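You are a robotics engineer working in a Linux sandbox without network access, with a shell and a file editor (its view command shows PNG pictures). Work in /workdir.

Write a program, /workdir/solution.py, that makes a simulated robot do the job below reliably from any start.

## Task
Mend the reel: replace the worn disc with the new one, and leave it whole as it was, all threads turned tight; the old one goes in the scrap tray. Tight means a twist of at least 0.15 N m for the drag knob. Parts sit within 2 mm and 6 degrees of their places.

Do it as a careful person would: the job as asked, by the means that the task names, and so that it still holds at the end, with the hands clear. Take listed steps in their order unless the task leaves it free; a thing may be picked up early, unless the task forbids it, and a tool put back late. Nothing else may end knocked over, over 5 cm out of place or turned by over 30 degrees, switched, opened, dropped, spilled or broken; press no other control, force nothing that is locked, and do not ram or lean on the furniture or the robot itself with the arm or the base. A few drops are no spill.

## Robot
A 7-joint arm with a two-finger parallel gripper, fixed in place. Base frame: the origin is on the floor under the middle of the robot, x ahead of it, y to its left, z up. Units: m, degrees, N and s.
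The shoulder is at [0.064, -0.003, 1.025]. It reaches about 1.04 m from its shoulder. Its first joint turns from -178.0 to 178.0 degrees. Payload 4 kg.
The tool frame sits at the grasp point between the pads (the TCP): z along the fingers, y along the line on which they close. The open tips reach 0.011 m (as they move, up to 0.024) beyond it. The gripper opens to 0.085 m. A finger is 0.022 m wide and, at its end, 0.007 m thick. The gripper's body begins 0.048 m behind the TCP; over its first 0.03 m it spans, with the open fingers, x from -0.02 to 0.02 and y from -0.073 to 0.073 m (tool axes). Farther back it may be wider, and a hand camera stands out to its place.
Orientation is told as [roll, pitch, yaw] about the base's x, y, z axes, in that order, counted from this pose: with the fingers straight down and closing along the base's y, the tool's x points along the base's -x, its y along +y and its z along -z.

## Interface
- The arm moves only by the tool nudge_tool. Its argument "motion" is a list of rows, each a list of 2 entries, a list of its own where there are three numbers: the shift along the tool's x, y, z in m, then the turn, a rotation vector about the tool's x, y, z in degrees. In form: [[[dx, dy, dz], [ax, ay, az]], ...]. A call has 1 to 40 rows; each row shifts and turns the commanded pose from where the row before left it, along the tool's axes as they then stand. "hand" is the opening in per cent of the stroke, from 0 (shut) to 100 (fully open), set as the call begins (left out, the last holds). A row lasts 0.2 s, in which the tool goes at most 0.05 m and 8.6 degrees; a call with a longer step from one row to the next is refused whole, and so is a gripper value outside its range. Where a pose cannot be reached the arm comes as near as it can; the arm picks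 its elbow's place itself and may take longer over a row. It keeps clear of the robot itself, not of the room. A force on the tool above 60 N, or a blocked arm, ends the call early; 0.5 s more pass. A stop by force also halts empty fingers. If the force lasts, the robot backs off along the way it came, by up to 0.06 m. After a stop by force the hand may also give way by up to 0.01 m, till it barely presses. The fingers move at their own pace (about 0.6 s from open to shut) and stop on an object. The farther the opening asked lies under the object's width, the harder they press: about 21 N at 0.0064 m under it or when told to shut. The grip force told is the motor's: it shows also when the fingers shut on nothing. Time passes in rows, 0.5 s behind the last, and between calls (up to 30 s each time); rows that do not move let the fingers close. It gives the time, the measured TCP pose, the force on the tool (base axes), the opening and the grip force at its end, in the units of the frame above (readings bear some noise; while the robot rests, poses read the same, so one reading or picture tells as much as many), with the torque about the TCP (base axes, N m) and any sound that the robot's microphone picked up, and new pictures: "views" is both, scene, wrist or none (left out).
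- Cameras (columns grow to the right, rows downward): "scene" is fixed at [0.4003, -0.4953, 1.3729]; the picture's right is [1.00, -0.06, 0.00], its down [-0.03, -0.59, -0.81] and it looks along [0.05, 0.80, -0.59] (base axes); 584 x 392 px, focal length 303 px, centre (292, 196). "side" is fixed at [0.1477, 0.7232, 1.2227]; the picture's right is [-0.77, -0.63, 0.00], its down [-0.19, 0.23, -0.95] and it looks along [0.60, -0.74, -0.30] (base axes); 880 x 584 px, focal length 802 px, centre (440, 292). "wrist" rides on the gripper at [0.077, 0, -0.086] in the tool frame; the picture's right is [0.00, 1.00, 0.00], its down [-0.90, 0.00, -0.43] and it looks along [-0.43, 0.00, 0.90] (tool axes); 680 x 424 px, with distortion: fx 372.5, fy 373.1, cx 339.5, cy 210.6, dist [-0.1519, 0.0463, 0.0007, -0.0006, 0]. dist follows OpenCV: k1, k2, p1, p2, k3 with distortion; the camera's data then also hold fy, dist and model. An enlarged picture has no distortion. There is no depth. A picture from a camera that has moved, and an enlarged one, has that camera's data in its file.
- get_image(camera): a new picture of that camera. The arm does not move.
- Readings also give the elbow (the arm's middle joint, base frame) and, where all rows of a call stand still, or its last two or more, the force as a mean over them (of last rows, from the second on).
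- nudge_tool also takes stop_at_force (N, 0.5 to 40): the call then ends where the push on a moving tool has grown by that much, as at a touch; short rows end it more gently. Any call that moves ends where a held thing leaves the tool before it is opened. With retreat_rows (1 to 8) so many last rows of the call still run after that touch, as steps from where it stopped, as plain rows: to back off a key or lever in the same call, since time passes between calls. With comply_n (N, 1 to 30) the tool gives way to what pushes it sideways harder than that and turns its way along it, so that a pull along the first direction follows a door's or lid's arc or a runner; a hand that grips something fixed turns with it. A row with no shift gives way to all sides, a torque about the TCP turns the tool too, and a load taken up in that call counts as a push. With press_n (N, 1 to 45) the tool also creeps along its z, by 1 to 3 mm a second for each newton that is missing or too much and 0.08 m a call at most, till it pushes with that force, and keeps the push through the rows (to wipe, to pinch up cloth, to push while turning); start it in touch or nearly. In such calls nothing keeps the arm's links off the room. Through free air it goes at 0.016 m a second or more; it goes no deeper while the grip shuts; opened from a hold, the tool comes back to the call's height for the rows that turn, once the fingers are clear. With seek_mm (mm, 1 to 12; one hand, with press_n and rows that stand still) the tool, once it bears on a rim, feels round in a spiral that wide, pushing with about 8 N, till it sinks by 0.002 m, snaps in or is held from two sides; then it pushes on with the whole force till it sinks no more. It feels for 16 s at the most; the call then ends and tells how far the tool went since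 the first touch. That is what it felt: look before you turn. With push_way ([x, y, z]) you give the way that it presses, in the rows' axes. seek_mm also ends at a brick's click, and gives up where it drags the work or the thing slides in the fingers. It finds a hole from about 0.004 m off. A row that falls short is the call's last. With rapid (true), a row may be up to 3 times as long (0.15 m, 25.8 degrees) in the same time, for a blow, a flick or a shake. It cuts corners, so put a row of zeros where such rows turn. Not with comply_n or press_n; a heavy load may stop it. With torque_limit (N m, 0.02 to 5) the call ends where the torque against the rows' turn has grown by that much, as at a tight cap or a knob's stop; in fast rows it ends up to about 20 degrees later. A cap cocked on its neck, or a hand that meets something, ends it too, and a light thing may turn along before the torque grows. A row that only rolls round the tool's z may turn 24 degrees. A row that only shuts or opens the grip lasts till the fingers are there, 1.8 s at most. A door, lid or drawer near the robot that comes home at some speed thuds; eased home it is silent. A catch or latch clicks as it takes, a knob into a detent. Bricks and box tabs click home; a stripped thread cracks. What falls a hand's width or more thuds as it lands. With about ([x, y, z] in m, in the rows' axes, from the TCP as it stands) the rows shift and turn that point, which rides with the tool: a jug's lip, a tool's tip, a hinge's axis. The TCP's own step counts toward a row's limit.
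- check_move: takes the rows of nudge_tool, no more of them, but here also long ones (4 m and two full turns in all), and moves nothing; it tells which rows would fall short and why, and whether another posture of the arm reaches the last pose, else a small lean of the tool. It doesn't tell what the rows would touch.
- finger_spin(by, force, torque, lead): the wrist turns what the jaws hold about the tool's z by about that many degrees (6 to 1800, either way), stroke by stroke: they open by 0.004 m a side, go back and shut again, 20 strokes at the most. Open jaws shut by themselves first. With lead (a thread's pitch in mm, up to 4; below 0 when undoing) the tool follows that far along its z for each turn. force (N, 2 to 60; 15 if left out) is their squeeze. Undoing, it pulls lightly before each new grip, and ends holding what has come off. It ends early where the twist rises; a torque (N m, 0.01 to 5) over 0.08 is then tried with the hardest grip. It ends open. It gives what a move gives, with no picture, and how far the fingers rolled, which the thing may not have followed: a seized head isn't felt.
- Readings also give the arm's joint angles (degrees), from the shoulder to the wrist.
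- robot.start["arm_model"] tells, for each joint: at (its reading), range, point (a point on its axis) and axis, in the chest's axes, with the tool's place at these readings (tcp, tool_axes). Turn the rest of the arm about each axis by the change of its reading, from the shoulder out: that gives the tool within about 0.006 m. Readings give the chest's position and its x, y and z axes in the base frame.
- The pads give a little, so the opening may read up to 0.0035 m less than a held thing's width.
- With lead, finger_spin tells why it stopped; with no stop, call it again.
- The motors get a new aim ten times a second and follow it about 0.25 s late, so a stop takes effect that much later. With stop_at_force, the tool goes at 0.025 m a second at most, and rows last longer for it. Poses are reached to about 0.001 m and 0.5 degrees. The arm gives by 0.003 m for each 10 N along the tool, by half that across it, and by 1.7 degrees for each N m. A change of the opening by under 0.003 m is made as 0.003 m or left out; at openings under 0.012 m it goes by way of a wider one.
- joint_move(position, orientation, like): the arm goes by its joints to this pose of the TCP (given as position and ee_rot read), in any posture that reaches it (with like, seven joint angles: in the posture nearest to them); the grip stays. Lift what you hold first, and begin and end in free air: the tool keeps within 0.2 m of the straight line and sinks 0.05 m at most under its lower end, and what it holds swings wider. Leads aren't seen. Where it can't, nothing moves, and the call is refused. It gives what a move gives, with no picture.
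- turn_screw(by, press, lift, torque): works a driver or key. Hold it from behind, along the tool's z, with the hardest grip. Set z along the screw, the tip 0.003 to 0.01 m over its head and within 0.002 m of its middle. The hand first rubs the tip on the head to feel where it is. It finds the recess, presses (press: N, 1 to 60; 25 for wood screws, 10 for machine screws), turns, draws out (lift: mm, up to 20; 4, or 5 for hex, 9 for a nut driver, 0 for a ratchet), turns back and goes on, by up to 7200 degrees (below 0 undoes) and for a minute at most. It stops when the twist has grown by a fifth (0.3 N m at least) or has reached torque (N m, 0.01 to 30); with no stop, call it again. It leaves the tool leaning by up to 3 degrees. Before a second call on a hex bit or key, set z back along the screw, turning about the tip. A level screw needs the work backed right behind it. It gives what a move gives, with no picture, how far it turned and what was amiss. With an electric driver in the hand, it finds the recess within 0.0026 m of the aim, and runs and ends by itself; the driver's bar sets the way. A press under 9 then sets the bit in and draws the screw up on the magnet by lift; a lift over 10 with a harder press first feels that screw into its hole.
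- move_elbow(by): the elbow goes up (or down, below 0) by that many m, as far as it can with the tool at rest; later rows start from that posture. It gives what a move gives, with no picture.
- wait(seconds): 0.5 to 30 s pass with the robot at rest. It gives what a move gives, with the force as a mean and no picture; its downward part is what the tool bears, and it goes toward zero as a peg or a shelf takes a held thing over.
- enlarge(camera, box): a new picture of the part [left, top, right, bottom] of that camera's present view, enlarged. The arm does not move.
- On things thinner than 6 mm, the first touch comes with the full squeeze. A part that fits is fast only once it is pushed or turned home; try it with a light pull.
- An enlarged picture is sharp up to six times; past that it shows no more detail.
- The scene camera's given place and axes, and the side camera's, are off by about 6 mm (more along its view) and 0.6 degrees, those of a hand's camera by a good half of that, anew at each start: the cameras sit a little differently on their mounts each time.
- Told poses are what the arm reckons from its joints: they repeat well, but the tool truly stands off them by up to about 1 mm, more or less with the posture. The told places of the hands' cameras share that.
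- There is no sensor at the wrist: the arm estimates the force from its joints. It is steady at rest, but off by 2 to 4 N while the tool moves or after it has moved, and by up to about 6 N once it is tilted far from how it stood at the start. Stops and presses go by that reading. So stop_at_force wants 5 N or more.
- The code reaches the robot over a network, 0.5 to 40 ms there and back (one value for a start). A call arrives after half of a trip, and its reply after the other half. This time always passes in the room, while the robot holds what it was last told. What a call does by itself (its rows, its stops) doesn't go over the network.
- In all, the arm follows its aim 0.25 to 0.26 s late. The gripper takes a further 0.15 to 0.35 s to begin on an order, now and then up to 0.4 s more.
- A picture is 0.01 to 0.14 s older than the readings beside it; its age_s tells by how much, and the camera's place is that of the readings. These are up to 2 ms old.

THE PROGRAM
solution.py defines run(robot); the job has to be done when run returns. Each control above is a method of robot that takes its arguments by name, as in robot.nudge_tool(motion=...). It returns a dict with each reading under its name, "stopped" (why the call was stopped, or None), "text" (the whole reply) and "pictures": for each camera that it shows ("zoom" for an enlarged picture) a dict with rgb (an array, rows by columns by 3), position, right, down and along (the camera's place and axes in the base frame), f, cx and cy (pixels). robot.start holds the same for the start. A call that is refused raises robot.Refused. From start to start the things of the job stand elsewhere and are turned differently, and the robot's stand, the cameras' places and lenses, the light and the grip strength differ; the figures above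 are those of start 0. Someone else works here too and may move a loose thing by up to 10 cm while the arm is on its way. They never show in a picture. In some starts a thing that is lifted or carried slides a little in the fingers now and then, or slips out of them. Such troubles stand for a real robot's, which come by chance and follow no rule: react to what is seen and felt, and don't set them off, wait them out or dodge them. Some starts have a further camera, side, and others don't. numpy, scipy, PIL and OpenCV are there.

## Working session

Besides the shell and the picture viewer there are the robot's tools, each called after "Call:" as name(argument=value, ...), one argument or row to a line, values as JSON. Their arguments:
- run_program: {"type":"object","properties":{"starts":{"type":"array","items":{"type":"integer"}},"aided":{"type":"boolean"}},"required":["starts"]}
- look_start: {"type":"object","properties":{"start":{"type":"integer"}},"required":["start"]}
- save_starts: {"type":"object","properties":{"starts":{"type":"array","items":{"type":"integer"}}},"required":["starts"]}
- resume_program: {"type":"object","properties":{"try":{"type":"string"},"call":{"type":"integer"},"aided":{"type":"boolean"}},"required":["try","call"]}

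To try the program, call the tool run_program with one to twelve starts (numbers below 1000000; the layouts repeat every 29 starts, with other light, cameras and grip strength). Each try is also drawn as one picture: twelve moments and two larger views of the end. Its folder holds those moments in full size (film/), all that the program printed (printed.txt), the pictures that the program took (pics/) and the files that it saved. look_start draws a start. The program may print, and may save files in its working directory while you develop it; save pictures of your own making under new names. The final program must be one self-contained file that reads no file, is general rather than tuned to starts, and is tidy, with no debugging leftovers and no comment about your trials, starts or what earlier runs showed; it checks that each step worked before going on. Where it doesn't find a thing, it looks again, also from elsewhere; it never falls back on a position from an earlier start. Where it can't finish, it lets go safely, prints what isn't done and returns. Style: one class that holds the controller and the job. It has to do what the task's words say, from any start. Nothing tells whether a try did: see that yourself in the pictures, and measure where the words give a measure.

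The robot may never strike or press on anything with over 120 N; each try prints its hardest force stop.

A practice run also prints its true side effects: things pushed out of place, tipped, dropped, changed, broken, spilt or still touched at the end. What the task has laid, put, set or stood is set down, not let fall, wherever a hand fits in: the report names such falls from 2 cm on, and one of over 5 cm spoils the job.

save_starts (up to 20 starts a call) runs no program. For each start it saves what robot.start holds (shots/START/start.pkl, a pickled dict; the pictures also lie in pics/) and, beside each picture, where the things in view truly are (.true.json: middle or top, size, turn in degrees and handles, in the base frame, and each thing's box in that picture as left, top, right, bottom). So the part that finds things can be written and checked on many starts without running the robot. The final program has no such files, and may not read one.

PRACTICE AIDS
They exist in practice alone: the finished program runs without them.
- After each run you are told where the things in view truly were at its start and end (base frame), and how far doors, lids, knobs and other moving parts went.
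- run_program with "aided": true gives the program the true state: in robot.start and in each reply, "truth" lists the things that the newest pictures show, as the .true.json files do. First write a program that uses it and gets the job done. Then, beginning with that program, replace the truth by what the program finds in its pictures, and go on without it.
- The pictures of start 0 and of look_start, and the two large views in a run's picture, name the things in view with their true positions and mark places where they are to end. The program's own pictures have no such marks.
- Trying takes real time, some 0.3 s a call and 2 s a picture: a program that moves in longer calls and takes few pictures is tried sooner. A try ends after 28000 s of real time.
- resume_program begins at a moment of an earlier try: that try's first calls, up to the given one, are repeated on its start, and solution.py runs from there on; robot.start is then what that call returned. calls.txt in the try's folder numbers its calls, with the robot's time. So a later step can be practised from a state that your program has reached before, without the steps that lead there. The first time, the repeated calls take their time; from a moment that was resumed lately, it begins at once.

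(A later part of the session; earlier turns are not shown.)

```bash
cd /workdir; sed -n 14,62p runs/005_start1/printed.txt | cut -c1-420 | grep -v -E "^(chest|elbow|wrist_force|ft_torque|mean|grip_force)"; echo; sed -n 1,20p runs/007_start1/printed.txt | cut -c1-400; tail -50 runs/007_start1/printed.txt | cut -c1-330| grep -v -E "^(chest|elbow|wrist_force|ft_torque|mean|grip_force)"
```

```text
grip t 12.0 p [0.6106, 0.1998, 0.8603] [0.2, 0.2, 179.9] F [1.6, -1.8, 1.7] T [0.34, 0.06, -0.17] open 0.034 g 18.0 stop None
time: 73.7
position: [0.6106, 0.1997, 0.8626]
ee_rot: [-0.4, 0.3, 0.3]
opening: 0.0507
joint angles: [0.4, 54.1, -43.2, 68.7, 36.2, 70.7, 137.3]
fingers rolled: -720.0
strokes: 5
{'stopped': None, 'time': 73.7, 'position': [0.6106, 0.1997, 0.8626], 'ee_rot': [-0.4, 0.3, 0.3], 'wrist_force': [-0.8, -1.0, -0.1], 'mean force': [-0.69, -0.98, 0.01], 'ft_torque': [0.18, 0.09, -0.06], 'opening': 0.0507, 'grip_force': 0.1, 'joint angles': [0.4, 54.1, -43.2, 68.7, 36.2, 70.7, 137.3], 'elbow': [0.3981, -0.005, 1.2752], 'chest position': [-0.0001, -0.0001, 1.025], 'chest axes': [[1.0, 0.0, 0.0], [0.0, 
time: 144.1
position: [0.6101, 0.1995, 0.8644]
ee_rot: [-0.3, -0.3, 0.3]
opening: 0.0507
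joint angles: [1.4, 52.6, -40.0, 69.7, 33.6, 68.9, 138.5]
fingers rolled: -720.0
strokes: 5
{'stopped': None, 'time': 144.1, 'position': [0.6101, 0.1995, 0.8644], 'ee_rot': [-0.3, -0.3, 0.3], 'wrist_force': [-0.4, -0.1, 0.7], 'mean force': [-0.26, 0.13, 0.5], 'ft_torque': [0.25, -0.09, -0.07], 'opening': 0.0507, 'grip_force': 0.1, 'joint angles': [1.4, 52.6, -40.0, 69.7, 33.6, 68.9, 138.5], 'elbow': [0.3919, 0.0011, 1.2842], 'chest position': [-0.0001, -0.0001, 1.025], 'chest axes': [[1.0, 0.0, 0.0], [0.0, 
time: 215.7
position: [0.61, 0.1997, 0.8669]
ee_rot: [-0.1, -0.3, 0.5]
opening: 0.0507
joint angles: [1.4, 52.3, -39.7, 69.6, 33.0, 68.9, 139.2]
fingers rolled: -720.0
strokes: 5
{'stopped': None, 'time': 215.7, 'position': [0.61, 0.1997, 0.8669], 'ee_rot': [-0.1, -0.3, 0.5], 'wrist_force': [0.0, -0.8, -0.1], 'mean force': [0.18, -0.87, -0.15], 'ft_torque': [0.15, 0.08, -0.16], 'opening': 0.0507, 'grip_force': 0.2, 'joint angles': [1.4, 52.3, -39.7, 69.6, 33.0, 68.9, 139.2], 'elbow': [0.3903, 0.001, 1.2851], 'chest position': [-0.0001, -0.0001, 1.025], 'chest axes': [[1.0, 0.0, 0.0], [0.0, 1.

   resync None [0.61 0.2  0.94] [0.6105 0.1991 0.927 ]
   resync None [0.61 0.2  0.94] [0.6102 0.1995 0.9265]
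time: 239.1
position: [0.6102, 0.1995, 0.9265]
ee_rot: [0.1, -0.2, 56.1]
wrist_force: [-1.2, -1.1, 1.0]
ft_torque: [0.17, 0.06, -0.11]
opening: 0.034
grip_force: 36.4
joint angles: [-5.4, 79.2, -109.9, 63.9, 88.7, 112.3, 175.5]
elbow: [0.469, -0.053, 1.1091]
out of reach, approached as far as the arm can: row 1 (row 1: joint 7 at its end (1 is at the shoulder); short by 0.001 m and 7.0 degrees)
joints allow a turn about the tool's z of: [350.0, 0.0]
chest position: [-0.0001, -0.0001, 1.025]
chest axes: [[1.0, 0.0, 0.0], [0.0, 1.0, 0.0], [0.0, 0.0, 1.0]]
knob above t 243.7 p [0.4503, 0.26, 0.762] [0.0, -0.2, 56.1] F [-0.9, -0.3, 1.7] T [0.06, -0.08, -0.13] open 0.034 g 36.8 stop None
   resync stopped in row 6: the force on the tool changed by as much as was asked; the commanded pose now lies on the row's line, as far along as the tool got [0.45   0.26   0.7525] [0.4511 0.2598 0.7568]
knob down t 245.6 p [0.4511, 0.2598, 0.7568] [0.1, -0.2, 56.1] F [-0.1, -0.3, 1.8] T [0.1, 0.2, -0.17] open 0.034 g 36.3 stop stopped in row 6: the force on the tool changed by as much as was asked; the commanded pose now lies on the row's line, as far along as the tool got
{'new disc': ([0.678, 0.027, 0.739], -80.0, 0), 'ratchet plate': ([0.61, 0.2, 0.778], -90.0, 0), 'line spool': ([0.61, 0.2, 0.804], -90.0, 0), 'drag collar': ([0.61, 0.2, 0.828], -90.0, 0), 'drag knob': ([0.451, 0.26, 0.739], 145.0, 0), 'scrap tray': (None, -90.0, None), 'leaflet': ([0.979, 0.153, 0.863], -89.0, 0)}
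collar at t 255.7 p [0.6098, 0.2008, 0.8471] [-0.1, -0.4, 56.2] F [-1.0, -0.5, 1.2] T [0.14, 0.04, 0.01] open 0.042 g 0.1 stop None
opening: 0.034
joint angles: [-5.4, 79.2, -109.9, 63.9, 88.7, 112.3, 175.5]
out of reach, approached as far as the arm can: row 1 (row 1: joint 7 at its end (1 is at the shoulder); short by 0.001 m and 7.0 degrees)
joints allow a turn about the tool's z of: [350.0, 0.0]
knob above t 243.7 p [0.4503, 0.26, 0.762] [0.0, -0.2, 56.1] F [-0.9, -0.3, 1.7] T [0.06, -0.08, -0.13] open 0.034 g 36.8 stop None
   resync stopped in row 6: the force on the tool changed by as much as was asked; the commanded pose now lies on the row's line, as far along as the tool got [0.45   0.26   0.7525] [0.4511 0.2598 0.7568]
knob down t 245.6 p [0.4511, 0.2598, 0.7568] [0.1, -0.2, 56.1] F [-0.1, -0.3, 1.8] T [0.1, 0.2, -0.17] open 0.034 g 36.3 stop stopped in row 6: the force on the tool changed by as much as was asked; the commanded pose now lies on the row's line, as far along as the tool got
{'new disc': ([0.678, 0.027, 0.739], -80.0, 0), 'ratchet plate': ([0.61, 0.2, 0.778], -90.0, 0), 'line spool': ([0.61, 0.2, 0.804], -90.0, 0), 'drag collar': ([0.61, 0.2, 0.828], -90.0, 0), 'drag knob': ([0.451, 0.26, 0.739], 145.0, 0), 'scrap tray': (None, -90.0, None), 'leaflet': ([0.979, 0.153, 0.863], -89.0, 0)}
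collar at t 255.7 p [0.6098, 0.2008, 0.8471] [-0.1, -0.4, 56.2] F [-1.0, -0.5, 1.2] T [0.14, 0.04, 0.01] open 0.042 g 0.1 stop None
collar grip t 257.5 p [0.6102, 0.2005, 0.847] [-0.1, -0.4, 56.0] F [2.9, -0.3, 0.8] T [0.03, -0.03, -0.13] open 0.0268 g 35.7 stop None
collar lift t 259.6 p [0.6096, 0.1998, 0.8766] [0.1, -0.3, 56.1] F [-1.1, -1.5, 0.1] T [0.22, -0.2, -0.21] open 0.0268 g 35.8 stop None
collar lift t 261.4 p [0.6094, 0.2, 0.9293] [0.1, -0.3, 56.1] F [-0.4, -0.7, 0.4] T [0.15, 0.06, -0.14] open 0.0268 g 36.2 stop None
collar above t 265.8 p [0.4496, 0.1707, 0.7595] [0.1, -0.3, 56.1] F [-0.3, -1.2, 1.1] T [0.15, 0.15, -0.14] open 0.0268 g 35.3 stop None
   resync stopped in row 6: the force on the tool changed by as much as was asked; the commanded pose now lies on the row's line, as far along as the tool got [0.45  0.17  0.751] [0.4498 0.1708 0.7549]
collar down t 267.6 p [0.4498, 0.1708, 0.7549] [0.1, -0.4, 56.1] F [0.7, -0.9, 1.4] T [0.15, 0.18, -0.11] open 0.0268 g 35.4 stop stopped in row 6: the force on the tool changed by as much as was asked; the commanded pose now lies on the row's line, as far along as the tool got
{'new disc': ([0.678, 0.027, 0.739], -80.0, 0), 'ratchet plate': ([0.61, 0.2, 0.778], -90.0, 0), 'line spool': ([0.61, 0.2, 0.804], -90.0, 0), 'drag collar': ([0.449, 0.17, 0.736], -89.0, 0), 'drag knob': ([0.451, 0.26, 0.739], 145.0, 0), 'scrap tray': ([0.68, -0.13, 0.741], -90.0, 0), 'leaflet': ([0.979, 0.153, 0.863], -89.0, 0
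spool at t 278.3 p [0.6101, 0.1992, 0.8348] [0.0, -0.5, 56.1] F [-0.6, -0.1, 0.8] T [0.14, 0.07, -0.06] open 0.0456 g 0.1 stop None
spool grip t 280.0 p [0.6101, 0.1992, 0.8349] [0.0, -0.5, 56.1] F [-0.4, 0.3, 1.7] T [0.11, 0.03, -0.05] open 0.0325 g 30.2 stop None
spool lift t 282.2 p [0.6098, 0.1996, 0.8655] [0.0, -0.5, 56.1] F [-1.1, -1.1, -1.1] T [0.14, -0.11, 0.0] open 0.0325 g 30.5 stop None
spool lift t 284.1 p [0.6102, 0.1994, 0.9298] [0.0, -0.4, 56.1] F [-0.3, -0.7, -1.2] T [0.21, 0.11, -0.17] open 0.0325 g 30.1 stop None
   resync None [0.61 0.39 0.94] [0.6105 0.288  0.9377]
spool above t 289.5 p [0.6109, 0.3895, 0.7935] [0.1, -0.3, 55.5] F [0.0, -0.8, -0.1] T [0.27, 0.17, -0.06] open 0.0325 g 30.4 stop None
   resync stopped in row 6: the force on the tool changed by as much as was asked; the commanded pose now lies on the row's line, as far along as the tool got [0.61   0.39   0.7835] [0.6105 0.3901 0.787 ]
spool down t 291.6 p [0.6105, 0.3901, 0.787] [0.0, -0.4, 55.5] F [-0.8, -0.7, 1.3] T [0.24, 0.0, 0.02] open 0.0325 g 29.5 stop stopped in row 6: the force on the tool changed by as much as was asked; the commanded pose now lies on the row's line, as far along as the tool got
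{'new disc': ([0.678, 0.027, 0.739], -80.0, 0), 'ratchet plate': ([0.61, 0.2, 0.778], -90.0, 0), 'line spool': ([0.61, 0.391, 0.756], -89.0, 0), 'drag collar': ([0.449, 0.17, 0.736], -89.0, 0), 'drag knob': ([0.451, 0.26, 0.739], 145.0, 0), 'scrap tray': (None, -90.0, None), 'leaflet': ([0.979, 0.153, 0.863], -89.0, 0), 'worn di
   resync None [0.61 0.39 0.94] [0.6103 0.3881 0.863 ]
plate at t 303.9 p [0.6103, 0.2015, 0.7995] [0.2, -0.3, 55.0] F [-0.3, -1.2, 0.5] T [0.3, 0.03, 0.01] open 0.042 g 0.1 stop None
plate grip t 305.9 p [0.61, 0.2012, 0.7993] [0.1, -0.3, 55.0] F [-0.7, -1.1, 0.1] T [0.38, 0.0, -0.02] open 0.0325 g 36.3 stop None
plate lift t 308.0 p [0.6102, 0.201, 0.8285] [0.1, -0.2, 55.0] F [0.4, -1.2, -2.2] T [0.14, 0.09, -0.09] open 0.0325 g 36.7 stop None
plate lift t 310.8 p [0.6101, 0.1997, 0.9284] [0.2, -0.2, 55.0] F [0.4, -0.9, -1.1] T [0.33, 0.29, -0.1] open 0.0325 g 36.8 stop None
plate above t 315.4 p [0.4701, 0.3794, 0.7643] [0.5, -0.5, 55.1] F [-1.1, -0.7, 0.9] T [0.14, -0.18, -0.17] open 0.0325 g 36.7 stop None
   resync stopped in row 6: the force on the tool changed by as much as was asked; the commanded pose now lies on the row's line, as far along as the tool got [0.47   0.38   0.7555] [0.4707 0.3798 0.7594]
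plate down t 317.3 p [0.4707, 0.3798, 0.7594] [0.2, -0.5, 55.1] F [-0.6, -0.3, 2.0] T [0.25, -0.04, -0.15] open 0.0325 g 37.2 stop stopped in row 6: the force on the tool changed by as much as was asked; the commanded pose now lies on the row's line, as far along as the tool got
{'new disc': ([0.678, 0.027, 0.739], -80.0, 0), 'ratchet plate': ([0.47, 0.379, 0.738], -89.0, 0), 'line spool': ([0.61, 0.391, 0.756], -89.0, 0), 'drag collar': ([0.449, 0.17, 0.736], -89.0, 0), 'drag knob': ([0.451, 0.26, 0.739], 145.0, 0), 'scrap tray': (None, -90.0, None), 'leaflet': ([0.979, 0.153, 0.863], -89.0, 0), 'worn 
worn at t 330.0 p [0.609, 0.1996, 0.7956] [0.2, -0.5, 55.1] F [-0.5, -0.5, 0.5] T [0.18, 0.02, -0.25] open 0.0315 g 0.0 stop None
worn grip t 331.9 p [0.6094, 0.1993, 0.7956] [0.1, -0.5, 55.1] F [0.9, -1.1, 0.8] T [0.02, -0.11, -0.26] open 0.0207 g 36.4 stop None
worn lift t 334.1 p [0.6094, 0.1995, 0.8237] [0.1, -0.5, 55.1] F [3.2, -0.9, -2.1] T [0.02, -0.17, -0.07] open 0.0207 g 36.4 stop None
worn lift t 336.8 p [0.6091, 0.2005, 0.9297] [0.2, -0.5, 55.1] F [0.2, -0.8, -0.2] T [0.17, 0.09, -0.15] open 0.0207 g 37.2 stop None
   resync None [ 0.68 -0.13  0.94] [0.6117 0.1809 0.9388]
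   resync None [ 0.68 -0.13  0.77] [0.6134 0.1651 0.9297]
worn above t 339.2 p [0.6134, 0.1651, 0.9297] [0.2, -0.4, 54.2] F [-0.9, -0.8, -0.4] T [0.21, -0.07, -0.12] open 0.0207 g 37.0 stop None
   resync None [ 0.68 -0.13  0.76] [ 0.5958 -0.0603  0.7948]
worn down t 372.6 p [0.5958, -0.0603, 0.7948] [2.7, 1.4, 37.6] F [-0.4, 0.6, 1.0] T [-0.03, 0.02, -0.06] open 0.0207 g 37.0 stop None
   resync None [ 0.68  -0.13   0.814] [ 0.5965 -0.0603  0.7946]
{'new disc': ([0.678, 0.027, 0.739], -80.0, 0), 'ratchet plate': ([0.47, 0.379, 0.738], -89.0, 0), 'line spool': ([0.61, 0.391, 0.756], -89.0, 0), 'drag collar': ([0.449, 0.17, 0.736], -89.0, 0), 'drag knob': ([0.451, 0.26, 0.739], 145.0, 0), 'scrap tray': ([0.68, -0.13, 0.741], -90.0, 0), 'leaflet': ([0.979, 0.153, 0.863], -89.
   resync None [ 0.68 -0.13  0.94] [ 0.5987 -0.0631  0.8022]
```

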